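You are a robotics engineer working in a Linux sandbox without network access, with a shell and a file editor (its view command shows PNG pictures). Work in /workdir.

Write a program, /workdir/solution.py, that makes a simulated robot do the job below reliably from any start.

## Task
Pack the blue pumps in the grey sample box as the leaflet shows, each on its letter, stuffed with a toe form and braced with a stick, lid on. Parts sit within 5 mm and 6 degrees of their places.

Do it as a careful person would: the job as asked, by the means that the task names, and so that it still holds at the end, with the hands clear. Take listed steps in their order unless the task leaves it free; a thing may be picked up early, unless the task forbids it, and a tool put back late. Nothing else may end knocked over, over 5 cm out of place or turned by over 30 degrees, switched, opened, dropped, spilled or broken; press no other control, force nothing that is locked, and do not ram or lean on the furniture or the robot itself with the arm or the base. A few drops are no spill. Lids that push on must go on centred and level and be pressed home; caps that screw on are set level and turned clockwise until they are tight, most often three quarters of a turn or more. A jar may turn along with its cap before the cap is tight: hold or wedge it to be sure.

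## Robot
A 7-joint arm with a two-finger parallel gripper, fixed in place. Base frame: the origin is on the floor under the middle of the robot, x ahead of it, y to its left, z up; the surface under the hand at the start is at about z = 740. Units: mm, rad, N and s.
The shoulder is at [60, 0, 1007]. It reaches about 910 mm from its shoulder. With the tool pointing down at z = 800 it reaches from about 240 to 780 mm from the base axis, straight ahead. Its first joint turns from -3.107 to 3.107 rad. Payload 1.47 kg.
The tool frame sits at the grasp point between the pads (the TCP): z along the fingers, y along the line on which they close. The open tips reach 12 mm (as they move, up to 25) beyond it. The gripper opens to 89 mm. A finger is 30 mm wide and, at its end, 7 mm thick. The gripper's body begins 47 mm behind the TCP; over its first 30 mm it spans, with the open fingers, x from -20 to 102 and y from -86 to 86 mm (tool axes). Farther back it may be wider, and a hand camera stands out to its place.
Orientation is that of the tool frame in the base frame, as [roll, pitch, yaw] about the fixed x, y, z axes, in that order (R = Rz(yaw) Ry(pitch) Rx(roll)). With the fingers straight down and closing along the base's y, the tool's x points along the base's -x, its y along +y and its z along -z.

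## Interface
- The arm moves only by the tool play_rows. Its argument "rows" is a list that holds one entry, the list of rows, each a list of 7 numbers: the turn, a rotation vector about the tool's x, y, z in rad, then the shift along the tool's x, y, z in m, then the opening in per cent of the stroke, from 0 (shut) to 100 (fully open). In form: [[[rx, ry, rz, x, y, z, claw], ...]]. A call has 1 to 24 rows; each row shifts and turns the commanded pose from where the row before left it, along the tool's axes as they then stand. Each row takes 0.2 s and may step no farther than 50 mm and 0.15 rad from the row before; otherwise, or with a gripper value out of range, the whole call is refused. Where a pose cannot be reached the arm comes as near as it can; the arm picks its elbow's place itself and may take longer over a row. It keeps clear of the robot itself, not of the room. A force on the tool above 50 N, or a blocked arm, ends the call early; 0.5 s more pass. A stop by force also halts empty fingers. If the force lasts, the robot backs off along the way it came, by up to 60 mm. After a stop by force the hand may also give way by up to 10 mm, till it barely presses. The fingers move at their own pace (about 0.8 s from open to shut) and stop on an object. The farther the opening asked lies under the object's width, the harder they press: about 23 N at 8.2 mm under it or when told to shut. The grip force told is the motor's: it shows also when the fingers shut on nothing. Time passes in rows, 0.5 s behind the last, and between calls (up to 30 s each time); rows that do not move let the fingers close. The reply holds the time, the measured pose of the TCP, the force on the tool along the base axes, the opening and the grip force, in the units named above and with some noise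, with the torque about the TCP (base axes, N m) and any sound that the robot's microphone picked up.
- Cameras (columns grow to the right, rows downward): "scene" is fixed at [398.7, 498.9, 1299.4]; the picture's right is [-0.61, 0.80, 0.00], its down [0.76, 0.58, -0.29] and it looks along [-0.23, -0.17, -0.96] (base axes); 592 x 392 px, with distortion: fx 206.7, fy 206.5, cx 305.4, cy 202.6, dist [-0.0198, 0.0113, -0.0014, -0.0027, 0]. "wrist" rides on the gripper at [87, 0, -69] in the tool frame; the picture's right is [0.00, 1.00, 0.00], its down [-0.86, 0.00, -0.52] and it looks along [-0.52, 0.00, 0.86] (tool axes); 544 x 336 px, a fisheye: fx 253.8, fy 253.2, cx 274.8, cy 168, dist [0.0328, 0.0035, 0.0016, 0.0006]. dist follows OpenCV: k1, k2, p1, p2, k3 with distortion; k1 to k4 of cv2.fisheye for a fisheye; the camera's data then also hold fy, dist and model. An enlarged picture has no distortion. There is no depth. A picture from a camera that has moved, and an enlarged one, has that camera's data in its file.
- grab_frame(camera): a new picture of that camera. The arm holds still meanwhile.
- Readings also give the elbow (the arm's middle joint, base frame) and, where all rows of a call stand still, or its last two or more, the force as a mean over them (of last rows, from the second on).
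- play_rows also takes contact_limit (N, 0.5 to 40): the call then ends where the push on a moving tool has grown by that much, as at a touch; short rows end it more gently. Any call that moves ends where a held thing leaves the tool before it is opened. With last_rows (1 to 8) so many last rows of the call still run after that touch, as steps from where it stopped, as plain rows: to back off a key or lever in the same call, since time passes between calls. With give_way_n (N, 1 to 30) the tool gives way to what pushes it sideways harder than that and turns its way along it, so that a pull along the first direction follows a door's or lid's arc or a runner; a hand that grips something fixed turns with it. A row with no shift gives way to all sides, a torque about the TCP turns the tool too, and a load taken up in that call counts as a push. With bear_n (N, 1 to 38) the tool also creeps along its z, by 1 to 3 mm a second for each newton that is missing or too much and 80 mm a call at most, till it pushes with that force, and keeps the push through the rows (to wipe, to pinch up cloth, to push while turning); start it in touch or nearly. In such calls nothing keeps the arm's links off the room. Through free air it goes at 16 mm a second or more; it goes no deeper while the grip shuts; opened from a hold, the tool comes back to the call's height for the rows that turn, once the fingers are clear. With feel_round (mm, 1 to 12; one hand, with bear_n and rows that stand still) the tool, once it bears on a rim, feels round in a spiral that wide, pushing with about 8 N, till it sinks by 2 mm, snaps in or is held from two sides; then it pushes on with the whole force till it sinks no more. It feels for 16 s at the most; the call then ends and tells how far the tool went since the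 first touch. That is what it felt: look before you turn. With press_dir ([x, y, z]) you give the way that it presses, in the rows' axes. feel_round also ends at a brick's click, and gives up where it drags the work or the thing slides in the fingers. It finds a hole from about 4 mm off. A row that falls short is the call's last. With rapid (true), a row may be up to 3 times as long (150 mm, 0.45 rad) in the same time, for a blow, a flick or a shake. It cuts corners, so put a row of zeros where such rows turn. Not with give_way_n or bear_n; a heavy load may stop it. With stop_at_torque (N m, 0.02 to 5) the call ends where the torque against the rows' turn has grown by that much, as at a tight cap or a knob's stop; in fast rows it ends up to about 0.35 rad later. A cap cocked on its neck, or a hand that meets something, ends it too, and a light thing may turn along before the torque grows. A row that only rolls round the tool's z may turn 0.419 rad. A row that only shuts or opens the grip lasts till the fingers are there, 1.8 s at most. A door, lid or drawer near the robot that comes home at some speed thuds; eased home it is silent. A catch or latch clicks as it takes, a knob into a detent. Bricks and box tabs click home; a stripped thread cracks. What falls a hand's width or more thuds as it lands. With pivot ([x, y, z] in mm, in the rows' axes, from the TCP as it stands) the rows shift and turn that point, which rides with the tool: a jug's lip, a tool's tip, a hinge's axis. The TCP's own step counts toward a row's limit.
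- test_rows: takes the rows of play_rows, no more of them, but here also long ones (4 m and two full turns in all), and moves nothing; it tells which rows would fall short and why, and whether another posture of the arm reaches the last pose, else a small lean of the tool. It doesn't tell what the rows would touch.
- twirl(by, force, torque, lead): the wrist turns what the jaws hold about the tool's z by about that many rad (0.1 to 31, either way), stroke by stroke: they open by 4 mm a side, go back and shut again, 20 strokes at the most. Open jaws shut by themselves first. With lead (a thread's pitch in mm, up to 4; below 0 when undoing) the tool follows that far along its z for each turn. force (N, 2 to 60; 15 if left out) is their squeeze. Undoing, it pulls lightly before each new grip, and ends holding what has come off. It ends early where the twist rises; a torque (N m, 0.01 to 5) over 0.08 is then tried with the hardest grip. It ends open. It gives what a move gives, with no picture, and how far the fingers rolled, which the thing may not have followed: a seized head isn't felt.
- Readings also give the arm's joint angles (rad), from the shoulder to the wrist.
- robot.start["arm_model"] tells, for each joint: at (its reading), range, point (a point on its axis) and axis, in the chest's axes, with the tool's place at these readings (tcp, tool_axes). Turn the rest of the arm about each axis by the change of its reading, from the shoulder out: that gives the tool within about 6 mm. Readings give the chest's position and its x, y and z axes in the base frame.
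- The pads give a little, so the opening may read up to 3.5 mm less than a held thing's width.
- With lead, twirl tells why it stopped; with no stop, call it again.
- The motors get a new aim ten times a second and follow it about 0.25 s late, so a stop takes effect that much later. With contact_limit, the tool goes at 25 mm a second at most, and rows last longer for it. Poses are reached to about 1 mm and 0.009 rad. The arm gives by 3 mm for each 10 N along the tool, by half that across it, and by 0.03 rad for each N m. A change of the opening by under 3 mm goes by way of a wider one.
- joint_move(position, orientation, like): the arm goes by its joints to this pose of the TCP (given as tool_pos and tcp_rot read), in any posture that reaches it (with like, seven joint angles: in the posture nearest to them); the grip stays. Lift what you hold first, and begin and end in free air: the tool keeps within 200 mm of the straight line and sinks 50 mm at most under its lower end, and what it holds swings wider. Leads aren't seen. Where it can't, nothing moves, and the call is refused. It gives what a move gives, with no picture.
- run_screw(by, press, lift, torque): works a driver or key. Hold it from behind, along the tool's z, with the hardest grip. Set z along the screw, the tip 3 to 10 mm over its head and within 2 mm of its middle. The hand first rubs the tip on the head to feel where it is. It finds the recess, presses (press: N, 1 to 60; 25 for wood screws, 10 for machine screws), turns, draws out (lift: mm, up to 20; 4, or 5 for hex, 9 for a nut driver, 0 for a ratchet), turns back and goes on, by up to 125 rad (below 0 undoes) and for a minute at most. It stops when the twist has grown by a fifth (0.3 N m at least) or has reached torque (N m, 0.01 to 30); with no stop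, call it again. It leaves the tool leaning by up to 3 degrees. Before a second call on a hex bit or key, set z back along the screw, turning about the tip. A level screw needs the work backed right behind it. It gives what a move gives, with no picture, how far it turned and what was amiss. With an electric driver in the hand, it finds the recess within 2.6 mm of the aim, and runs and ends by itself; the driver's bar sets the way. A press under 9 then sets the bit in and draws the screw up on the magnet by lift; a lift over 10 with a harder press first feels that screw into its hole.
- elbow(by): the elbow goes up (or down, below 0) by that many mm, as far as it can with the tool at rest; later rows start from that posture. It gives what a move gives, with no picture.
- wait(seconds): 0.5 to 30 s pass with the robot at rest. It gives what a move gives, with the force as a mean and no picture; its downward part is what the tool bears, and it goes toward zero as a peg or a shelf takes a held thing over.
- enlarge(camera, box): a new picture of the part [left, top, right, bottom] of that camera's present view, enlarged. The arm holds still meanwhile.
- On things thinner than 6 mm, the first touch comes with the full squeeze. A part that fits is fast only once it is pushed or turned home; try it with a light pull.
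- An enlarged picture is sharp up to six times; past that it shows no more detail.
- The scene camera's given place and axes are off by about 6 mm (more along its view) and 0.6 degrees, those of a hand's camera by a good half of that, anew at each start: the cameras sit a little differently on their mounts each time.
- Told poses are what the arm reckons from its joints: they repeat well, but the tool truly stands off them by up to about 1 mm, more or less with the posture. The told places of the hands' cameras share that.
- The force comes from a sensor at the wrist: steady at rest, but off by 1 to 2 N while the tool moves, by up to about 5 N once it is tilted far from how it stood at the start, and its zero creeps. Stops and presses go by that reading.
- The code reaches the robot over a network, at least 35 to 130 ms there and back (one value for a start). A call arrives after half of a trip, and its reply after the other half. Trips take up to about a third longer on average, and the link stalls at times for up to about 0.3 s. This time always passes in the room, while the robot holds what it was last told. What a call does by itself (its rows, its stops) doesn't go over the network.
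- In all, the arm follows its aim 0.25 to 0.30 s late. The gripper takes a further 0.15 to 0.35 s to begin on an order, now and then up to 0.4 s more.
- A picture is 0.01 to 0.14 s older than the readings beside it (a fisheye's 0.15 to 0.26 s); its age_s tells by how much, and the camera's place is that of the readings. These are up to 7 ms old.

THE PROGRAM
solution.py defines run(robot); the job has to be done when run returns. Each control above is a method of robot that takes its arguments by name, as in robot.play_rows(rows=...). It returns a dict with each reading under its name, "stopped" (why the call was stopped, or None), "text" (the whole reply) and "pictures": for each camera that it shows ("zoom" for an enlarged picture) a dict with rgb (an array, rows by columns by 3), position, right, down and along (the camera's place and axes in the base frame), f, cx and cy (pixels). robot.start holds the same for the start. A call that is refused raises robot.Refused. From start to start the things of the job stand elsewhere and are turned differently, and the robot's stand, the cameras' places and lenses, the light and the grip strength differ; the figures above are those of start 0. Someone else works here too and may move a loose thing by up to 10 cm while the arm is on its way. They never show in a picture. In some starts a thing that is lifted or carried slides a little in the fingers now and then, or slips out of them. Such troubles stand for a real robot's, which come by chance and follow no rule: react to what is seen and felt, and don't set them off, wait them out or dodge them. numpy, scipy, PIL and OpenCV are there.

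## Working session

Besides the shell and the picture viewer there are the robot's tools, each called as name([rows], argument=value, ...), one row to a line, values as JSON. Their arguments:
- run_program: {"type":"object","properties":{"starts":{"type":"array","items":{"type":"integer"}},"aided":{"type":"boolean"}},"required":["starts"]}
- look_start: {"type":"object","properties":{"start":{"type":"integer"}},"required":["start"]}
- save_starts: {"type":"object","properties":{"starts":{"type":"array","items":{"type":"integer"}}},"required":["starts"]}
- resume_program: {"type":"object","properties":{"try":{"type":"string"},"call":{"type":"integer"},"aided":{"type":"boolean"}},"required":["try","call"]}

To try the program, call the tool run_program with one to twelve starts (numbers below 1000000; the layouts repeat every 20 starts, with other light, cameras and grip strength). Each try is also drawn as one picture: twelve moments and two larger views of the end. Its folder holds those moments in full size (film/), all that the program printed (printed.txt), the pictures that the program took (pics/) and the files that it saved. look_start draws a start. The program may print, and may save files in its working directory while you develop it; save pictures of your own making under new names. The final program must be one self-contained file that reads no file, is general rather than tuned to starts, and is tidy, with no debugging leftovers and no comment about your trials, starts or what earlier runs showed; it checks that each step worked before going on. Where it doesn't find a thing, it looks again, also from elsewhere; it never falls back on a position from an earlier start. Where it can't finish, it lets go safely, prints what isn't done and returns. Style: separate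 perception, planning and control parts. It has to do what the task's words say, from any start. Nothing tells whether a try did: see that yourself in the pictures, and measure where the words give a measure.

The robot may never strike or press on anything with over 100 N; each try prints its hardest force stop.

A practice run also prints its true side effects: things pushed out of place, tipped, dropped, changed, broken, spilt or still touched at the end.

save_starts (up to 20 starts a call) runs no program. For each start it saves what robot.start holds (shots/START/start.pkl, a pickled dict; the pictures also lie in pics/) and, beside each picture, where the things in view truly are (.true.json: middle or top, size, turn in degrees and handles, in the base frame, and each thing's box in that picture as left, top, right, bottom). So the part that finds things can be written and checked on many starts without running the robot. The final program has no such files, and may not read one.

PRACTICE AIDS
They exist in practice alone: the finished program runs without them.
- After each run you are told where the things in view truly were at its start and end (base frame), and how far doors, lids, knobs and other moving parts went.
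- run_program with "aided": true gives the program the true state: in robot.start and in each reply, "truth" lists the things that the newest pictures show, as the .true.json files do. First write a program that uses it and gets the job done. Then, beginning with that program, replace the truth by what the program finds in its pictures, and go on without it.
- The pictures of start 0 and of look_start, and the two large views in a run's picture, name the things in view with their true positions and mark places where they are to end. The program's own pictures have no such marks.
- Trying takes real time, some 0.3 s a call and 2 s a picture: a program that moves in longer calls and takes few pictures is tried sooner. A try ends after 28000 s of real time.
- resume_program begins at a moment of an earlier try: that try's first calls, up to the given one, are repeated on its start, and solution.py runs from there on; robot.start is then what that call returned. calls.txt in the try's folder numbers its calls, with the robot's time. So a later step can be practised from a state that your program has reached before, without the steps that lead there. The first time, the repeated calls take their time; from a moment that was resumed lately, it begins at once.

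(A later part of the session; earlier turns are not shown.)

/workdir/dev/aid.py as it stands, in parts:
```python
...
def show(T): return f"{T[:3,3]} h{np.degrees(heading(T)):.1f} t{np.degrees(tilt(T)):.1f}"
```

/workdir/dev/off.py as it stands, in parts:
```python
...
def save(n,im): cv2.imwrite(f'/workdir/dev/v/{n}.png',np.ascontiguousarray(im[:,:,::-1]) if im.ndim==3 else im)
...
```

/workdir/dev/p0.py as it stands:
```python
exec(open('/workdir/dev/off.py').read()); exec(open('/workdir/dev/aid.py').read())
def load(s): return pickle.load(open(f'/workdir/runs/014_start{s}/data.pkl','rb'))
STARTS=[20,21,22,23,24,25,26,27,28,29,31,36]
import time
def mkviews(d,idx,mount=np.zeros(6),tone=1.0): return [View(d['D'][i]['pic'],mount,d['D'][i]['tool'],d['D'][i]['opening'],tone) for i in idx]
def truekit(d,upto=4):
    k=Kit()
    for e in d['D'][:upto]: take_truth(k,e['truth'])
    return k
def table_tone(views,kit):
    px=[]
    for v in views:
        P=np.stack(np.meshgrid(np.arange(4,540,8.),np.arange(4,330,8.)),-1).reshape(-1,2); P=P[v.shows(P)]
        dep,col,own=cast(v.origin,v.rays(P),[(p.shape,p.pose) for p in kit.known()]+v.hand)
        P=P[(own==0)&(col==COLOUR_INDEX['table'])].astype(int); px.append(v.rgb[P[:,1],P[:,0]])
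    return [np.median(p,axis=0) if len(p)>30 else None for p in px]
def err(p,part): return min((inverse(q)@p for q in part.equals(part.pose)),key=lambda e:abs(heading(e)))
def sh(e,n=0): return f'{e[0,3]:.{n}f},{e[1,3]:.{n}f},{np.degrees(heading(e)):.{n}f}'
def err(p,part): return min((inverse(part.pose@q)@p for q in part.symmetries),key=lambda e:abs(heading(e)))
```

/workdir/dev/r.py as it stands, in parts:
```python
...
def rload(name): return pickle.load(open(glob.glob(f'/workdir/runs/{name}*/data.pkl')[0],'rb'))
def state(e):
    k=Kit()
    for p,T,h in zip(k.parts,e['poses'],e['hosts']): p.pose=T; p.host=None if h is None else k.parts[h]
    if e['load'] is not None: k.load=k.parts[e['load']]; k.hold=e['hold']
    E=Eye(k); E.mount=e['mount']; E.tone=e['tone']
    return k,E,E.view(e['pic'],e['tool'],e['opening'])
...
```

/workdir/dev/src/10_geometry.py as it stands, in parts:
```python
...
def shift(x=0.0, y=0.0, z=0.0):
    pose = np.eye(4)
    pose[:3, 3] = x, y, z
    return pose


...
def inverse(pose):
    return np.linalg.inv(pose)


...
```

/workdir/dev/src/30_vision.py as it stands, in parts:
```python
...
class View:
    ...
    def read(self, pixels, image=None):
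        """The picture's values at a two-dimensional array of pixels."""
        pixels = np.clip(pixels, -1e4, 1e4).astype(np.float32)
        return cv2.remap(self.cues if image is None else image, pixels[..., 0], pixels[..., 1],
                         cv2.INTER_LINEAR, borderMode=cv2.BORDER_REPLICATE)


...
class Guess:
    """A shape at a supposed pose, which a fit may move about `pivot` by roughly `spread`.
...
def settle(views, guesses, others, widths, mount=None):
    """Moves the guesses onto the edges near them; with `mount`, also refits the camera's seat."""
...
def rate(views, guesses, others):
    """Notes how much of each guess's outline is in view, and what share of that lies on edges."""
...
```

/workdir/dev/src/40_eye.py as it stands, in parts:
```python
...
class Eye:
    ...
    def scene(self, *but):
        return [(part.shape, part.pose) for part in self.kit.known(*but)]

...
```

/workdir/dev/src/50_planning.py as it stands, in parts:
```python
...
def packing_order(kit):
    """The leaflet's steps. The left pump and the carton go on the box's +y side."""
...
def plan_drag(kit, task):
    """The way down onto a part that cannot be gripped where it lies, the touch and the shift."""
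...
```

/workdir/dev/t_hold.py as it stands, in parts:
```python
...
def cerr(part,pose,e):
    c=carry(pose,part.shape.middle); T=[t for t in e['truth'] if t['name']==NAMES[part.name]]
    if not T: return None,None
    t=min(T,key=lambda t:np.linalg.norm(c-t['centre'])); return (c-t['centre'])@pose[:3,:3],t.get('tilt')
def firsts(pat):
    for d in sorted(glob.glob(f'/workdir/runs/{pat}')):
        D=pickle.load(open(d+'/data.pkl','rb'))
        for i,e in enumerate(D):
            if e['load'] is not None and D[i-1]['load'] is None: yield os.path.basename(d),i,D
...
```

```bash
cd /workdir; for s in 47 51; do echo == $s; grep -n -A7 "DRAG" runs/026_start$s/log.txt | cut -c1-150 | head -48; done
```

```text
== 47
57:[214|107] DRAG toe form
58-[230|112]   #26 locat toe form OK m0.71 n124 c0.97 (-1.3,0.3,0.5,-0.2|t0/0) 
59-[234|114]   #27 still toe form OK m0.58 n131 c0.84 (-1.3,0.3,0.5,-0.2|t0/0) fit(-1.3,0.3,0.5,0.0|t0/0)
60-[238|115]   STOP row 13: the force on the tool changed by as muc F [0.2 0.4 0.7] w 3.9
61-[255|121]   #28 locat toe form OK m0.61 n71 c0.97 (-1.4,1.0,0.5,0.0|t0/0) 
62:[255|121] DRAG toe form
63-[262|124]   #29 locat toe form OK m0.70 n123 c0.96 (-1.5,0.7,0.5,-0.1|t0/0) 
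64-[267|126]   #30 still toe form OK m0.60 n131 c0.88 (-1.5,0.7,0.5,-0.1|t0/0) fit(-1.3,0.4,0.5,0.0|t0/0)
65-[271|127]   STOP row 14: the force on the tool changed by as muc F [0.2 0.3 0.6] w 3.9
66-[278|129]   short 3.1 0.002 q [ 23  31  -6 107   4  42 119]
67-[288|133]   #31 locat toe form OK m0.63 n70 c0.95 (-1.2,1.9,0.5,-0.1|t0/0) 
68:[288|133] DRAG toe form
69-[296|136]   #32 locat toe form OK m0.69 n122 c0.95 (-1.1,1.6,0.5,-0.3|t0/0) 
70-[300|138]   #33 still toe form OK m0.61 n132 c0.87 (-1.1,1.6,0.5,-0.3|t0/0) fit(-1.1,0.9,0.5,0.2|t0/0)
71-[304|139]   STOP row 14: the force on the tool changed by as muc F [0.1 0.3 0.1] w 3.9
72-[321|145]   #34 locat toe form OK m0.61 n70 c0.96 (-1.6,1.2,0.5,1.2|t0/0) 
73-[321|145] PRINT Once more: the toe form does not slide.
74-[321|145] FETCH toe form
75:[321|145] DRAG toe form
76-[328|148]   #35 locat toe form OK m0.71 n124 c0.97 (-1.5,0.9,0.5,0.9|t0/0) 
77-[333|150]   #36 still toe form OK m0.58 n132 c0.82 (-1.5,0.9,0.5,0.9|t0/0) fit(-1.3,0.7,0.5,1.0|t0/0)
78-[336|151]   STOP row 13: the force on the tool changed by as muc F [0.1 0.4 0.1] w 3.9
79-[353|157]   #37 locat toe form OK m0.61 n70 c0.96 (-1.0,1.1,0.5,1.0|t0/0) 
80:[353|157] DRAG toe form
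81-[361|160]   #38 locat toe form OK m0.69 n124 c0.97 (-1.0,0.9,0.5,0.8|t0/0) 
82-[365|162]   #39 still toe form OK m0.54 n130 c0.83 (-1.0,0.9,0.5,0.8|t0/0) fit(-1.1,0.9,0.5,0.8|t0/0)
83-[369|163]   STOP row 13: the force on the tool changed by as muc F [0.3 0.5 0.1] w 3.9
84-[386|169]   #40 locat toe form OK m0.61 n72 c0.96 (-1.8,-0.1,0.5,1.0|t0/0) 
85:[386|169] DRAG toe form
86-[393|172]   #41 locat toe form OK m0.69 n124 c0.95 (-1.4,0.0,0.5,0.7|t0/0) 
87-[398|174]   #42 still toe form OK m0.58 n131 c0.87 (-1.4,0.0,0.5,0.7|t0/0) fit(-1.3,0.2,0.5,1.2|t0/0)
88-[401|175]   STOP row 13: the force on the tool changed by as muc F [0.3 0.5 0.5] w 3.9
89-[408|177]   short 3.2 0.000 q [ 17  35   2 101  -2  44 125]
90-[418|181]   #43 locat toe form OK m0.64 n71 c0.95 (-0.8,1.0,0.5,0.7|t0/0) 
91-[418|181] PRINT Once more: the toe form does not slide.
92-[418|181] FETCH toe form
93:[418|181] DRAG toe form
94-[426|184]   #44 locat toe form OK m0.69 n124 c0.97 (-0.6,0.7,0.5,0.7|t0/0) 
95-[430|186]   #45 still toe form OK m0.57 n135 c0.84 (-0.6,0.7,0.5,0.7|t0/0) fit(-0.5,0.5,0.5,0.9|t0/0)
96-[433|187]   STOP row 12: the force on the tool changed by as muc F [0.1 0.5 0.6] w 3.9
97-[440|189]   short 2.5 0.002 q [ 14  34   5 101  -5  44 127]
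98-[450|193]   #46 locat toe form OK m0.64 n71 c0.96 (-0.7,0.6,0.5,0.8|t0/0) 
99:[450|193] DRAG toe form
100-[458|196]   #47 locat toe form OK m0.67 n124 c0.96 (-0.9,-0.0,0.5,0.7|t0/0) 
101-[462|198]   #48 still toe form OK m0.58 n132 c0.89 (-0.9,-0.0,0.5,0.7|t0/0) fit(-1.0,0.5,0.5,0.8|t0/0)
102-[466|199]   STOP row 12: the force on the tool changed by as muc F [ 0.3  0.3 -0.2] w 3.9
103-[472|201]   short 3.3 0.003 q [ 13  35   7 101  -6  44 128]
104-[482|205]   #49 locat toe form OK m0.63 n71 c0.94 (-1.2,1.5,0.5,1.2|t0/0) 
== 51
54:[206|103] DRAG toe form
55-[220|108]   #26 locat toe form OK m0.60 n113 c0.93 (-0.1,-0.8,0.5,0.1|t0/0) 
56-[224|110]   #27 still toe form OK m0.56 n86 c0.89 (-0.1,-0.8,0.5,0.1|t0/0) fit(0.1,-0.6,0.5,0.5|t0/0)
57-[228|111] PRINT Once more: the toe form is not felt.
58-[232|112] FETCH toe form
59:[232|112] DRAG toe form
60-[236|115]   #28 locat toe form OK m0.58 n113 c0.93 (0.1,-0.7,0.5,-0.0|t0/0) 
61-[240|117]   #29 still toe form OK m0.54 n83 c0.87 (0.1,-0.7,0.5,-0.0|t0/0) fit(0.2,-0.4,0.5,1.0|t0/0)
62-[244|118] PRINT Once more: the toe form is not felt.
63-[248|119] FETCH toe form
64:[248|119] DRAG toe form
65-[252|122]   #30 locat toe form OK m0.60 n114 c0.93 (0.2,-0.7,0.5,0.0|t0/0) 
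66-[256|124]   #31 still toe form OK m0.52 n82 c0.92 (0.2,-0.7,0.5,0.0|t0/0) fit(0.3,-0.5,0.5,0.7|t0/0)
67-[259|125] PRINT Once more: the toe form is not felt.
68-[264|126] FETCH toe form
69:[264|126] DRAG toe form
70-[268|129]   #32 locat toe form OK m0.61 n112 c0.94 (0.3,-0.7,0.5,0.0|t0/0) 
71-[272|131]   #33 still toe form OK m0.58 n84 c0.90 (0.3,-0.7,0.5,0.0|t0/0) fit(0.3,-0.7,0.5,0.2|t0/0)
72-[276|132] PRINT Once more: the toe form is not felt.
73-[280|133] FETCH toe form
74:[280|133] DRAG toe form
75-[284|136]   #34 locat toe form OK m0.62 n114 c0.93 (0.1,-0.7,0.5,0.0|t0/0) 
76-[288|138]   #35 still toe form OK m0.55 n84 c0.92 (0.1,-0.7,0.5,0.0|t0/0) fit(0.2,-0.6,0.5,0.4|t0/0)
77-[292|139] PRINT Once more: the toe form is not felt.
78-[296|140] FETCH toe form
79:[296|140] DRAG toe form
80-[300|143]   #36 locat toe form OK m0.61 n114 c0.94 (0.2,-0.8,0.5,-0.1|t0/0) 
81-[304|145]   #37 still toe form OK m0.54 n81 c0.92 (0.2,-0.8,0.5,-0.1|t0/0) fit(0.3,-0.4,0.5,0.7|t0/0)
82-[308|146] PRINT Once more: the toe form is not felt.
83-[312|147] FETCH toe form
84:[312|147] DRAG toe form
85-[316|150]   #38 locat toe form OK m0.60 n113 c0.93 (0.2,-0.7,0.5,-0.1|t0/0) 
86-[320|152]   #39 still toe form OK m0.51 n81 c0.88 (0.2,-0.7,0.5,-0.1|t0/0) fit(0.2,-0.5,0.5,0.6|t0/0)
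87-[324|153] PRINT Once more: the toe form is not felt.
88-[328|154] PRINT Not done: the toe form is not packed.
89-[328|154] END cpu 30
```

```bash
cd /workdir; cat dev/r.py; cat dev/aid.py; ls runs/026_start47 runs/026_start47/pics | head -30; sed -n 1,5p runs/026_start47/calls.txt | cut -c1-250
```

```text
"replay helpers for logged runs"
exec(open('/workdir/dev/off.py').read()); exec(open('/workdir/dev/aid.py').read())
def rload(name): return pickle.load(open(glob.glob(f'/workdir/runs/{name}*/data.pkl')[0],'rb'))
def state(e):
    k=Kit()
    for p,T,h in zip(k.parts,e['poses'],e['hosts']): p.pose=T; p.host=None if h is None else k.parts[h]
    if e['load'] is not None: k.load=k.parts[e['load']]; k.hold=e['hold']
    E=Eye(k); E.mount=e['mount']; E.tone=e['tone']
    return k,E,E.view(e['pic'],e['tool'],e['opening'])
def tr(e,name): return [t for t in e['truth'] if t['name']==name]
# ---- aided helpers (dev only)
np.set_printoptions(suppress=True,linewidth=200,precision=1)
def truth_pose(t):
    n=t['name']; c=np.array(t['centre'],float); y=rad(t['yaw']); h=t['size'][2]
    if n in('sample box','sample box lid','box divider','stick rest'): return shift(c[0],c[1],c[2]-h/2)@turn(z=y)
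    T=shift(c[0],c[1],c[2]-h/2)@turn(z=y+np.pi/2)
    if n=='left blue pump': return T@shift(0,5,0)
    if n=='right blue pump': return T@shift(0,-5,0)
    if n=='shoe stick': return shift(*c)@turn(z=y+np.pi/2)
    if n=='leaflet': return at_height(T,740)@shift(298.5-722.3,0,0)
    return T
def take_truth(kit,things,only_new=False):
    m={'sample box':[kit.box],'sample box lid':[kit.lid],'box divider':[kit.divider],'left blue pump':kit.pumps[:1],'right blue pump':kit.pumps[1:],'pulp toe form':kit.forms,'shoe stick':kit.sticks,'stick rest':[kit.rest],'heel tip carton':[kit.carton],'drying sachet':[kit.sachet],'leaflet':[kit.station]}
    for t in things:
        if t['name'] not in m or t['name']=='leaflet' and t['size'][0]!=420: continue
        T=truth_pose(t); ps=m[t['name']]
        d=[gap(p.pose,T)[0] if p.pose is not None else 25 for p in ps]; p=ps[int(np.argmin(d))]
        if only_new and p.pose is not None: continue
        if t['name']=='leaflet' and p.pose is not None: continue
        p.pose=T; p.truth=t
def show(T): return f"{T[:3,3]} h{np.degrees(heading(T)):.1f} t{np.degrees(tilt(T)):.1f}"
runs/026_start47:
calls.txt
data.pkl
film
film.png
log.txt
pics
printed.txt
solution.py

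runs/026_start47/pics:
000_scene.json
000_scene.png
000_wrist.json
000_wrist.png
002_wrist.json
002_wrist.png
007_wrist.json
007_wrist.png
011_wrist.json
011_wrist.png
015_wrist.json
015_wrist.png
020_wrist.json
020_wrist.png
025_wrist.json
025_wrist.png
031_wrist.json
031_wrist.png
034_wrist.json
1 3.3 s joint_move
2 3.4 s grab_frame
3 8.4 s play_rows
4 9.3 s elbow
5 10.4 s play_rows
```

```bash
cd /workdir; cat > /tmp/a.py <<'E'
exec(open('/workdir/dev/r.py').read())
for name,idx in (('026_start47',[27,28,30,31,33,34,36,37]),('026_start51',[27])):
    D=rload(name)
    for i in idx:
        e=D[i]; k,E,v=state(e)
        S=inverse(k.station.pose)
        print(name,i,'tool',show(S@e['tool']),'lean dir',(S@e['tool'])[:3,2].round(2),[show(S@f.pose) for f in k.forms if not f.host])
    e=D[idx[0]]; k,E,v=state(e)
    T=packing_order(k); t=[t for t in T if t.part in k.forms and not t.part.host][0]
    way,touch,slide=plan_drag(k,t)
    print('touch in part',show(inverse(t.part.pose)@touch),(inverse(t.part.pose)@touch)[:3,:3].round(2),'slide',S[:3,:3]@slide[:3,3])
E
python3 /tmp/a.py; python3 - <<'E'
import sys; sys.argv=['']
from PIL import Image
import glob
fs=['/workdir/runs/026_start47/pics/114_wrist.png','/workdir/runs/026_start47/pics/126_wrist.png','/workdir/runs/026_start51/pics/110_wrist.png']
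im=Image.new('RGB',(544*3,336))
for i,f in enumerate(fs): im.paste(Image.open(f),(544*i,0))
im.save('/workdir/dev/v/a.png')
E
```

```text
026_start47 27 tool [ 292.2 -210.5   66. ] h-150.0 t179.9 lean dir [ 0. -0. -1.] ['[ 293.2 -200.7    0. ] h-93.3 t0.0']
026_start47 28 tool [ 205.1 -272.1  275.1] h-26.5 t149.5 lean dir [ 0.5 -0.2 -0.9] ['[ 240.5 -290.2    0. ] h-93.3 t0.0']
026_start47 30 tool [ 291.6 -209.6   66.4] h-150.4 t179.9 lean dir [-0.  0. -1.] ['[ 292.3 -200.6    0. ] h-93.2 t0.0']
026_start47 31 tool [ 206.7 -272.8  275.4] h-26.6 t149.1 lean dir [ 0.5 -0.2 -0.9] ['[ 241.  -290.5    0. ] h-93.2 t0.0']
026_start47 33 tool [ 290.2 -210.    66.2] h-150.2 t179.9 lean dir [-0.  0. -1.] ['[ 291.  -200.3    0. ] h-93.4 t0.0']
026_start47 34 tool [ 204.2 -271.8  275.5] h-26.4 t149.2 lean dir [ 0.5 -0.2 -0.9] ['[ 239.3 -290.1    0. ] h-93.4 t0.0']
026_start47 36 tool [ 289.6 -210.2   66. ] h-150.4 t179.6 lean dir [ 0. -0. -1.] ['[ 290.4 -199.9    0. ] h-93.3 t0.0']
026_start47 37 tool [ 204.2 -271.8  275.7] h-26.4 t149.3 lean dir [ 0.5 -0.2 -0.9] ['[ 238.7 -289.1    0. ] h-93.3 t0.0']
touch in part [10.   0.  46.1] h-56.7 t180.0 [[ 0.6 -0.8 -0. ]
 [-0.8 -0.6 -0. ]
 [ 0.   0.  -1. ]] slide [-52.  -90.1   0. ]
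026_start51 27 tool [ 327.4 -263.1   68.9] h-120.8 t167.6 lean dir [ 0.1 -0.2 -1. ] ['[ 330.8 -240.3    0. ] h-94.9 t0.0']
touch in part [23.4 -1.5 48.7] h-25.6 t168.0 [[ 0.9 -0.4  0.2]
 [-0.4 -0.9  0.1]
 [ 0.1 -0.2 -1. ]] slide [-82. -82.   0.]Traceback (most recent call last):
  File "<stdin>", line 6, in <module>
    fp = builtins.open(filename, "rb")
FileNotFoundError: [Errno 2] No such file or directory: '/workdir/runs/026_start47/pics/114_wrist.png'
```

View /workdir/dev/v/a.png

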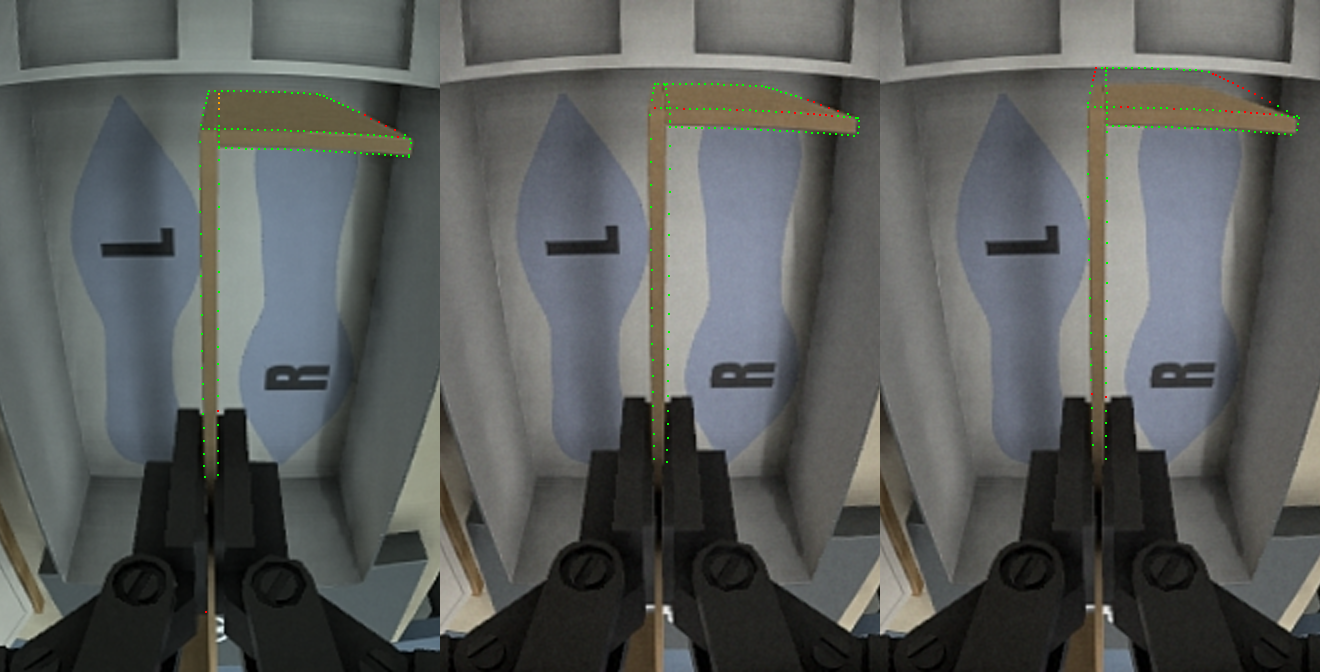

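```bash
cd /workdir; grep -A8 "DRAG lid" runs/026_start48/log.txt | cut -c1-170 | head -14; echo; grep -A5 "DRAG carton" runs/026_start41/log.txt | cut -c1-150 | head -20; cat dev/t_plan.py
```

```text
[367|172] DRAG lid
[376|176]   #41 locat lid OK m0.63 n172 c0.94 (0.1,-0.6,0.0,0.0|t0/0) 
[380|178]   #42 still lid OK m0.73 n125 c0.93 (0.1,-0.6,0.0,0.0|t0/0) fit(1.1,-1.2,0.0,0.0|t0/0)
[383|179]   STOP row 14: the force on the tool changed by as muc F [ 0.1 -0.2  0. ] w 4.0
[388|180]   MOVED sample box lid [-43. -26.   0.] tilt 0
[389|181]   STOP row 3: the held thing left the tool; the comman F [ 0.2 -0.1 -0.1] w 4.0
[389|181] PRINT Once more: stopped in row 3: the held thing left the tool; the commanded pose is now the m
[393|182] DRAG lid
[399|186]   #43 locat lid OK m0.69 n200 c0.94 (-0.9,1.2,0.0,0.5|t0/0) 
[399|186] PRINT Once more: the lid is not where it was.
[400|187] DRAG lid
[405|190]   #44 locat lid OK m0.67 n171 c0.95 (-1.0,1.2,0.0,0.4|t0/0) 
[408|192]   #45 still lid OK m0.55 n125 c0.94 (-1.0,1.2,0.0,0.4|t0/0) fit(-1.0,-0.1,0.0,0.0|t0/0)
[412|193]   STOP row 13: the force on the tool changed by as muc F [-0.1 -0.2 -0.2] w 4.0

[393|192] DRAG carton
[403|195]   #47 locat carton OK m0.69 n86 c0.84 (0.3,-0.5,0.0,-0.1|t0/0) 
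[407|197]   #48 still carton OK m0.75 n81 c0.79 (0.3,-0.5,0.0,-0.1|t0/0) fit(0.1,-0.4,0.0,-0.7|t0/0)
[411|198]   STOP row 14: the force on the tool changed by as muc F [-0.6  0.4  1.8] w 3.6
[416|199]   MOVED heel tip carton [-32.  33.   0.] tilt 0
[425|204]   #49 locat carton OK m0.72 n46 c0.65 (0.6,-0.1,0.0,0.2|t0/0) 
[425|204] DRAG carton
[432|207]   #50 locat carton OK m0.82 n70 c0.83 (0.3,-0.1,0.0,0.3|t0/0) 
[437|209]   #51 still carton OK m0.82 n107 c0.84 (0.3,-0.1,0.0,0.3|t0/0) fit(0.1,-0.0,0.0,-0.2|t0/0)
[441|210]   STOP row 14: the force on the tool changed by as muc F [-0.1  0.   0.4] w 3.9
[445|211]   MOVED heel tip carton [-13.  27.   0.] tilt 0
[454|216]   #52 locat carton OK m0.77 n50 c0.62 (0.7,0.4,0.0,-0.5|t0/0) 
[454|216] DRAG carton
[460|219]   #53 locat carton OK m0.78 n86 c0.70 (0.4,0.4,0.0,-0.1|t0/0) 
[464|221]   #54 still carton OK m0.74 n100 c0.74 (0.4,0.4,0.0,-0.1|t0/0) fit(0.2,0.6,0.0,-0.2|t0/0)
[468|222]   STOP row 13: the force on the tool changed by as muc F [0.2 0.1 1. ] w 3.6
[470|223]   MOVED heel tip carton [ 0. 10.  0.] tilt 0
[472|224]   short 2.5 0.002 q [ 18  63  21  48 -20  71 -25]
exec(open('/workdir/dev/p0.py').read())
np.set_printoptions(precision=0)
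def kits():
    for s in STARTS: yield s,truekit(load(s))
    for s in range(20):
        if s+20 in STARTS: continue
        k=Kit()
        for f in glob.glob(f'/workdir/shots/{s}/pics/*.true.json'):
            j=json.load(open(f)); take_truth(k,j if isinstance(j,list) else j['things'])
        if k.station.pose is None: k.station.pose=shift(210.3,210.3,740)@turn(z=np.pi/4) if abs(heading(k.box.pose)+np.pi/4)<.3 else shift(298.2,0,740)
        yield s,k
for s,k in kits():
    o=[]; t=time.time(); here=overhead(k.box.pose[:3,3],420)
    TS=packing_order(k)
    for task in TS:
        p=task.part
        if p.pose is None or task.host.pose is None: o.append('?'); continue
        try:
            if p is k.carton: k.lid.pose=plan_drag(k,TS[-1])[2]@k.lid.pose
            pl=plan_pick(k,task); m=''
            if pl is None:
                way,touch,sl=plan_drag(k,task); route(k.station,hand(4),here,way[0]); here=sl@way[0]
                p.pose=sl@p.pose; m=f'D{(inverse(k.station.pose)[:3,:3]@sl[:3,3])[:2]}L{180-np.degrees(tilt(touch)):.0f}:'; pl=plan_pick(k,task)
            g,h,way=pl; c=rank_grips(k,task,p.pose)[0][0]
            route(k.station,hand(task.opening),here,way[0])
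            body=hand(task.width)+p.solids.at(h); w,mg=way_out(room(k.known(p)),body,raised(p.pose@g,16))
            li=task.lead_in; m+=f'S{np.degrees(np.arctan2(g[1,2],g[0,2])):.0f}:'*(p is k.lid); T=task.host.pose@li[0]@inverse(h); here=raised(T,SAFE_HEIGHT-body.at(T).lowest()); r=route(k.station,body,w[2],here)
            o.append(f'{m}{c:.0f}/{mg:.0f}'); p.host=task.host; k.move(p,task.host.pose@task.seat)
        except Trouble as e: o.append(f'!{p.name}: {e}')
    print(s,*o,f'{time.time()-t:.1f}s')
```

```bash
cd /workdir; grep -A32 "FETCH carton" runs/026_start44/log.txt | cut -c1-150 | head -36; grep -h "refit carton\|refit sachet" runs/02[36]_start{41,42,43,45,47,52}/log.txt | cut -c1-140
```

```text
[406|205] FETCH carton
[414|209]   #50 locat carton OK m0.67 n75 c0.81 (-0.9,0.3,0.0,0.2|t0/0) 
[419|211]   #51 still carton OK m0.75 n104 c0.79 (-0.9,0.3,0.0,0.2|t0/0) fit(-0.8,-1.6,0.0,-0.2|t0/0)
[424|213]   shut 50.8
[431|215] DELIVER carton
[440|217]   short 3.3 0.002 q [ 46   9   2 120 -25  53 -74]
[441|219]   #52 locat box OK m0.60 n188 c0.68 (0.5,0.3,0.0,-0.2|t0/0) 
[441|219]   #52 refit carton OK m0.82 n89 c0.79 (0.6,-2.9,-1.3,-0.1|t1/0) dh [-3.4 -0.1  2.8] [ 0.  -1.1 -0.1]
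[441|219]   #52 track box OK m0.60 n188 c0.67 (0.8,0.1,0.0,-0.3|t0/0) 
[444|221]   #53 refit carton OK m0.79 n90 c0.78 (-0.1,-3.2,-1.9,0.5|t1/1) dh [-0.8 -0.2  0.4] [-0.1 -1.3  0.1]
[444|221]   #53 track box OK m0.48 n148 c0.73 (0.6,-0.2,0.0,-0.1|t0/0) 
[447|222]   STOP row 10: the force on the tool changed by as muc F [-0.6 -0.4  0.3] w 50.8
[448|223] PRINT Once more: the carton does not go in.
[451|224] DELIVER carton
[452|226]   #54 locat box OK m0.53 n192 c0.68 (0.8,-0.2,0.0,-0.1|t0/0) 
[452|226]   #54 refit carton OK m0.81 n88 c0.81 (0.1,-3.4,-2.5,0.1|t1/2) dh [-0.4 -0.2  0.9] [-0.2  0.9 -0.1]
[452|226]   #54 track box OK m0.53 n192 c0.68 (0.9,-0.2,0.0,-0.1|t0/0) 
[456|228]   #55 refit carton OK m0.81 n89 c0.80 (0.2,-4.0,-1.8,1.0|t1/1) dh [ 0.2  0.4 -0.6] [-0.4 -0.9 -0.3]
[456|228]   #55 track box OK m0.52 n150 c0.74 (0.9,-0.1,0.0,-0.1|t0/0) 
[458|229]   STOP row 8: the force on the tool changed by as much F [-0.7 -0.5  0.1] w 50.8
[459|230] PRINT Once more: the carton does not go in.
[462|231] DELIVER carton
[464|234]   #56 locat box OK m0.56 n192 c0.74 (0.5,-0.0,0.0,-0.1|t0/0) 
[464|234]   #56 refit carton OK m0.83 n89 c0.84 (0.0,-3.4,-2.7,1.3|t1/3) dh [-0.1  0.   0.6] [-0.2  1.  -0.2]
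[464|234]   #56 track box OK m0.57 n194 c0.74 (0.3,-0.0,0.0,-0.1|t0/0) 
[467|236]   #57 refit carton OK m0.82 n89 c0.82 (0.2,-3.2,-2.2,1.4|t1/1) dh [-0.   0.1 -0.7] [-0.1 -1.  -0.1]
[467|236]   #57 track box OK m0.53 n149 c0.76 (0.8,-0.1,0.0,-0.1|t0/0) 
[470|237]   STOP row 10: the force on the tool changed by as muc F [-0.8 -0.4  0.1] w 50.8
[471|238] PRINT Once more: the carton does not go in.
[474|239] DELIVER carton
[476|242]   #58 locat box OK m0.53 n189 c0.70 (0.0,-1.0,0.0,-0.1|t0/0) 
[476|242]   #58 refit carton OK m0.82 n88 c0.82 (-0.4,-4.0,-2.7,0.9|t1/2) dh [ 0.1 -0.2  0.7] [ 0.   1.  -0.1]
[476|242]   #58 track box OK m0.53 n189 c0.70 (0.0,-1.1,0.0,-0.1|t0/0) 
[517|243]   #58 refit carton OK m0.85 n90 c0.78 (-0.5,-1.6,-1.9,0.0|t1/0) dh [-2.2 -0.3  2.3] [ 0.1 -1.  -0.2]
[521|245]   #59 refit carton OK m0.84 n96 c0.78 (-0.1,-0.8,-2.2,0.6|t0/1) dh [-0.2  0.1  0.5] [-0.3 -0.2 -0. ]
[560|263]   #63 refit sachet OK m0.76 n117 c0.69 (-0.7,-0.7,-1.2,-0.2|t1/0) dh [-0.7 -0.8  5.7] [0.1 1.1 0.2]
[564|265]   #64 refit sachet OK m0.86 n115 c0.62 (0.2,-1.0,-1.9,0.4|t0/1) dh [-0.8  0.4  1. ] [-0.1 -0.3 -0.1]
[1090|446]   #106 refit carton OK m0.86 n100 c0.76 (0.5,-1.5,-1.5,-0.2|t0/1) dh [-0.5  0.5  2.4] [-0.6 -0.4 -0.2]
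[1094|448]   #107 refit carton OK m0.84 n101 c0.68 (0.7,-1.3,-0.9,-0.3|t0/1) dh [ 0.   0.1 -0.2] [ 0.1 -0.1  0.1]
[1130|466]   #111 refit sachet OK m0.79 n116 c0.67 (0.4,-0.6,-0.4,0.3|t0/1) dh [-0.7  0.4  0.7] [-0.2  0.4 -0.4]
[1134|468]   #112 refit sachet OK m0.85 n115 c0.53 (1.1,-0.2,-0.7,0.8|t1/1) dh [0.2 0.2 0.3] [-0.2  0.4 -0.4]
[524|244]   #57 refit carton OK m0.84 n97 c0.80 (-0.7,-1.1,-2.9,0.1|t1/0) dh [-1.4  0.1  3.3] [-0.5 -1.3 -0.3]
[527|246]   #58 refit carton OK m0.83 n97 c0.82 (-0.1,-1.1,-1.8,0.2|t0/1) dh [ 0.2 -0.  -0.9] [-0.1 -0.3 -0.1]
[567|265]   #62 refit sachet OK m0.72 n117 c0.47 (-0.4,0.0,-1.1,-0.5|t1/1) dh [-1.1 -0.2  1.3] [-0.1  0.8  0.5]
[570|267]   #63 refit sachet OK m0.85 n117 c0.36 (-0.8,-0.3,-0.8,-0.1|t0/2) dh [ 0.1 -0.1  0.3] [-0.2  0.2  0.1]
```

```bash
cd /workdir; cat dev/t_hold.py; cat dev/off.py | head -20; ls runs | grep -E "^02[3-6]"| tr '\n' ' '
```

```text
exec(open('/workdir/dev/r.py').read())
NAMES={'divider':'box divider','left pump':'left blue pump','right pump':'right blue pump','toe form':'pulp toe form','stick':'shoe stick','carton':'heel tip carton','sachet':'drying sachet','lid':'sample box lid'}
def cerr(part,pose,e):
    c=carry(pose,part.shape.middle); T=[t for t in e['truth'] if t['name']==NAMES[part.name]]
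    if not T: return None,None
    t=min(T,key=lambda t:np.linalg.norm(c-t['centre'])); return (c-t['centre'])@pose[:3,:3],t.get('tilt')
def firsts(pat):
    for d in sorted(glob.glob(f'/workdir/runs/{pat}')):
        D=pickle.load(open(d+'/data.pkl','rb'))
        for i,e in enumerate(D):
            if e['load'] is not None and D[i-1]['load'] is None: yield os.path.basename(d),i,D
if __name__=='__main__':
  for n,i,D in firsts('023*'):
    e=D[i]; k,E,v=state(e); p=k.load; o=''
    if p.name not in sys.argv[1:] and len(sys.argv)>1: continue
    sc=E.scene(p); sp=(0.7,0.6,3,0.03,0.04,0.03)
    g0=Guess(p.shape,k.hold,sp,shift(z=12),rides=True); rate([v],[g0],sc)
    g1=Guess(p.shape,k.hold,sp,shift(z=12),rides=True); settle([v],[g1],sc,(2.5,1.4,.9))
    g2=fit([v],Guess(p.shape,k.hold,sp,shift(z=12),rides=True),sc)
    for g in (g0,g1,g2):
        d,t=cerr(p,v.tool@g.pose,e); o+=f' | m{g.merit:.2f} c{g.colour:.2f} {d} t{np.degrees(tilt(v.tool@g.pose)):.1f}'
    print(n[-2:],p.name[:7].ljust(7),t,o)
"offline helpers on top of src"
import sys,glob,json,pickle,os
for f in sorted(glob.glob('/workdir/dev/src/*.py')): exec(compile(open(f).read(),f,'exec'))
def save(n,im): cv2.imwrite(f'/workdir/dev/v/{n}.png',np.ascontiguousarray(im[:,:,::-1]) if im.ndim==3 else im)
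def pic(path):
    c=json.load(open(path[:-4]+'.json')); c['rgb']=cv2.imread(path)[:,:,::-1].copy(); return c
def calviews(n='005'):
    C=pickle.load(open(f'/workdir/dev/cal_{n}.pkl','rb')); V={}
    for k,c in C.items():
        d=dict(c); d.update(position=c['p'],right=c['R'][0],down=c['R'][1],along=c['R'][2],cx=c['cx']+.5,cy=c['cy']+.5); V[k]=View(d)
    return V
def draw(view,items,others=(),sc=1,width=1.5,crop=False):
    im=cv2.resize(view.rgb,None,fx=sc,fy=sc,interpolation=cv2.INTER_CUBIC); P=[]
    for i,(s,p) in enumerate(items):
        o=Outline(view,s,p,[x for j,x in enumerate(items) if j!=i]+list(others),4); off,w=o.match(width)
        for q,a,b,pl,k in zip(o.pixels,off,w,o.plain,o.scales):
            col=(0,255,0) if b>0 and abs(a)<max(1.2,k*.8) else ((255,160,0) if pl else (255,0,0))
            u,v=((q+.5)*sc).astype(int); im[v:v+1+(sc>1),u:u+1+(sc>1)]=col
        P.append(o.pixels)
    if crop:
023_start41 023_start42 023_start43 023_start44 023_start45 023_start46 023_start47 023_start48 024_start41 025_start48 026_start41 026_start44 026_start47 026_start48 026_start49 026_start50 026_start51 026_start52 
```

```bash
cd /workdir; cat > dev/t_hold2.py <<'E'
exec(open('/workdir/dev/t_hold.py').read().split("if __name__")[0])
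from collections import defaultdict
R=defaultdict(list)
SP={'old':(0.7,0.6,3,0.03,0.04,0.03),'a':(0.2,0.3,2,0.015,0.04,0.015),'b':(0.1,0.2,1.0,0.01,0.03,0.01)}
for n,i,D in list(firsts('023*'))+list(firsts('026*')):
    h0=D[i]['hold']
    for j in (i,i+1):
        if j>=len(D) or D[j]['load']!=D[i]['load']: continue
        e=D[j]; k,E,v=state(e); p=k.load; sc=E.scene(p); row=[]
        g=Guess(p.shape,h0,SP['old'],shift(z=12),rides=True); rate([v],[g],sc); G=[g]
        if g.merit<0.05: continue
        for sp in SP.values():
            g=Guess(p.shape,h0,sp,shift(z=12),rides=True); settle([v],[g],sc,(2.5,1.4,.9)); G.append(g)
        for g in G:
            d,t=cerr(p,v.tool@g.pose,e)
            if d is None: break
            row.append([*(v.tool[:3,:3].T@(v.tool@g.pose)[:3,:3]@d),g.merit])
        if len(row)==len(G): R[p.name].append(row)
for n,r in R.items():
    r=np.array(r); print(n,len(r))
    for a,name in enumerate(['none',*SP]): print('   ',name.ljust(5),'mean',r[:,a,:3].mean(0),'sd',r[:,a,:3].std(0),'max',np.abs(r[:,a,:3]).max(0),f'm {r[:,a,3].mean():.2f} min {r[:,a,3].min():.2f}')
E
python3 dev/t_hold2.py
```

```text
divider 32
    none  mean [ 0.1 -0.1  0.6] sd [0.8 0.4 4.3] max [ 2.6  0.9 16.8] m 0.64 min 0.29
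    old   mean [0.2 0.1 0.9] sd [1.1 0.5 4.7] max [ 4.5  1.2 19.5] m 0.74 min 0.47
    a     mean [0.1 0.  1.2] sd [0.8 0.4 5. ] max [ 3.1  1.  20.1] m 0.72 min 0.37
    b     mean [ 0.1 -0.   0.9] sd [0.9 0.4 4.6] max [ 3.1  0.9 19.4] m 0.70 min 0.38
left pump 28
    none  mean [-1.2 -1.1 -1.6] sd [0.6 0.6 1.2] max [3.1 2.3 5.6] m 0.22 min 0.13
    old   mean [-1.9  0.1  0.2] sd [0.6 0.5 0.5] max [3.1 1.1 1. ] m 0.60 min 0.51
    a     mean [-1.6  0.   2. ] sd [0.6 0.5 0.7] max [3.2 0.9 3.4] m 0.48 min 0.35
    b     mean [-1.4  0.1  0.5] sd [0.6 0.5 0.6] max [3.  1.  1.5] m 0.39 min 0.30
right pump 28
    none  mean [-1.1 -1.1 -2.3] sd [0.7 0.4 1.5] max [2.3 2.2 7.3] m 0.18 min 0.11
    old   mean [-1.7  0.2  0.1] sd [0.4 0.4 0.7] max [2.4 1.4 1.7] m 0.55 min 0.40
    a     mean [-1.4  0.1  1.7] sd [0.5 0.5 0.5] max [2.1 1.4 2.5] m 0.46 min 0.29
    b     mean [-1.2  0.2  0.1] sd [0.5 0.4 0.6] max [1.8 1.5 1.1] m 0.37 min 0.27
toe form 48
    none  mean [ 0.9 -0.  -0.1] sd [0.6 0.5 0.6] max [2.5 1.3 2.2] m 0.46 min 0.30
    old   mean [ 0.5  0.  -0.1] sd [0.7 0.5 0.7] max [2.7 1.1 1.9] m 0.51 min 0.31
    a     mean [ 0.9  0.  -0.4] sd [0.7 0.5 0.7] max [3.  1.  2.1] m 0.50 min 0.30
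    b     mean [ 0.8  0.  -0.3] sd [0.7 0.5 0.6] max [2.9 1.  1.5] m 0.50 min 0.31
stick 32
    none  mean [-0.5 -0.   0.3] sd [0.6 0.5 0.5] max [1.6 1.2 1.6] m 0.68 min 0.56
    old   mean [-0.3 -0.1  0.4] sd [0.7 0.6 0.9] max [1.6 1.5 2.1] m 0.72 min 0.61
    a     mean [-0.5 -0.   0.7] sd [0.7 0.5 1.2] max [1.8 1.5 2.5] m 0.72 min 0.63
    b     mean [-0.5  0.   0.5] sd [0.7 0.5 0.9] max [1.8 1.4 2. ] m 0.72 min 0.60
carton 8
    none  mean [ 0.5 -0.  -0.6] sd [0.8 0.4 0.2] max [1.6 0.9 0.9] m 0.61 min 0.54
    old   mean [-1.   0.   1.8] sd [0.5 0.5 0.5] max [2.1 0.8 2.9] m 0.82 min 0.77
    a     mean [0.1 0.3 0.8] sd [0.7 0.6 0.9] max [1.1 1.2 2.2] m 0.77 min 0.61
    b     mean [0.3 0.1 0.6] sd [0.7 0.5 0.8] max [1.2 0.8 1.9] m 0.76 min 0.60
sachet 6
    none  mean [ 0.5  0.  -1.9] sd [0.4 0.4 2. ] max [1.1 0.6 4.7] m 0.57 min 0.19
    old   mean [-0.3 -0.1  0.7] sd [0.4 0.7 0.4] max [0.8 1.  1.2] m 0.80 min 0.70
    a     mean [ 0.6 -0.1 -0.3] sd [0.4 0.6 0.3] max [1.  0.9 0.7] m 0.78 min 0.66
    b     mean [ 0.7 -0.  -0.5] sd [0.4 0.6 0.3] max [1.1 0.8 0.8] m 0.77 min 0.66
lid 6
    none  mean [-0.1  3.8 -1.3] sd [1.1 4.4 0.3] max [ 1.7 10.1  1.8] m 0.58 min 0.53
    old   mean [-1.6  2.9  2.4] sd [1.7 3.3 1. ] max [3.3 7.6 3.6] m 0.72 min 0.64
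    a     mean [-1.4  3.3  2.3] sd [1.7 4.1 1. ] max [3.3 9.2 3.4] m 0.72 min 0.64
    b     mean [-0.3  3.2  1.3] sd [1.6 4.1 0.5] max [3.  9.1 2. ] m 0.70 min 0.63
```

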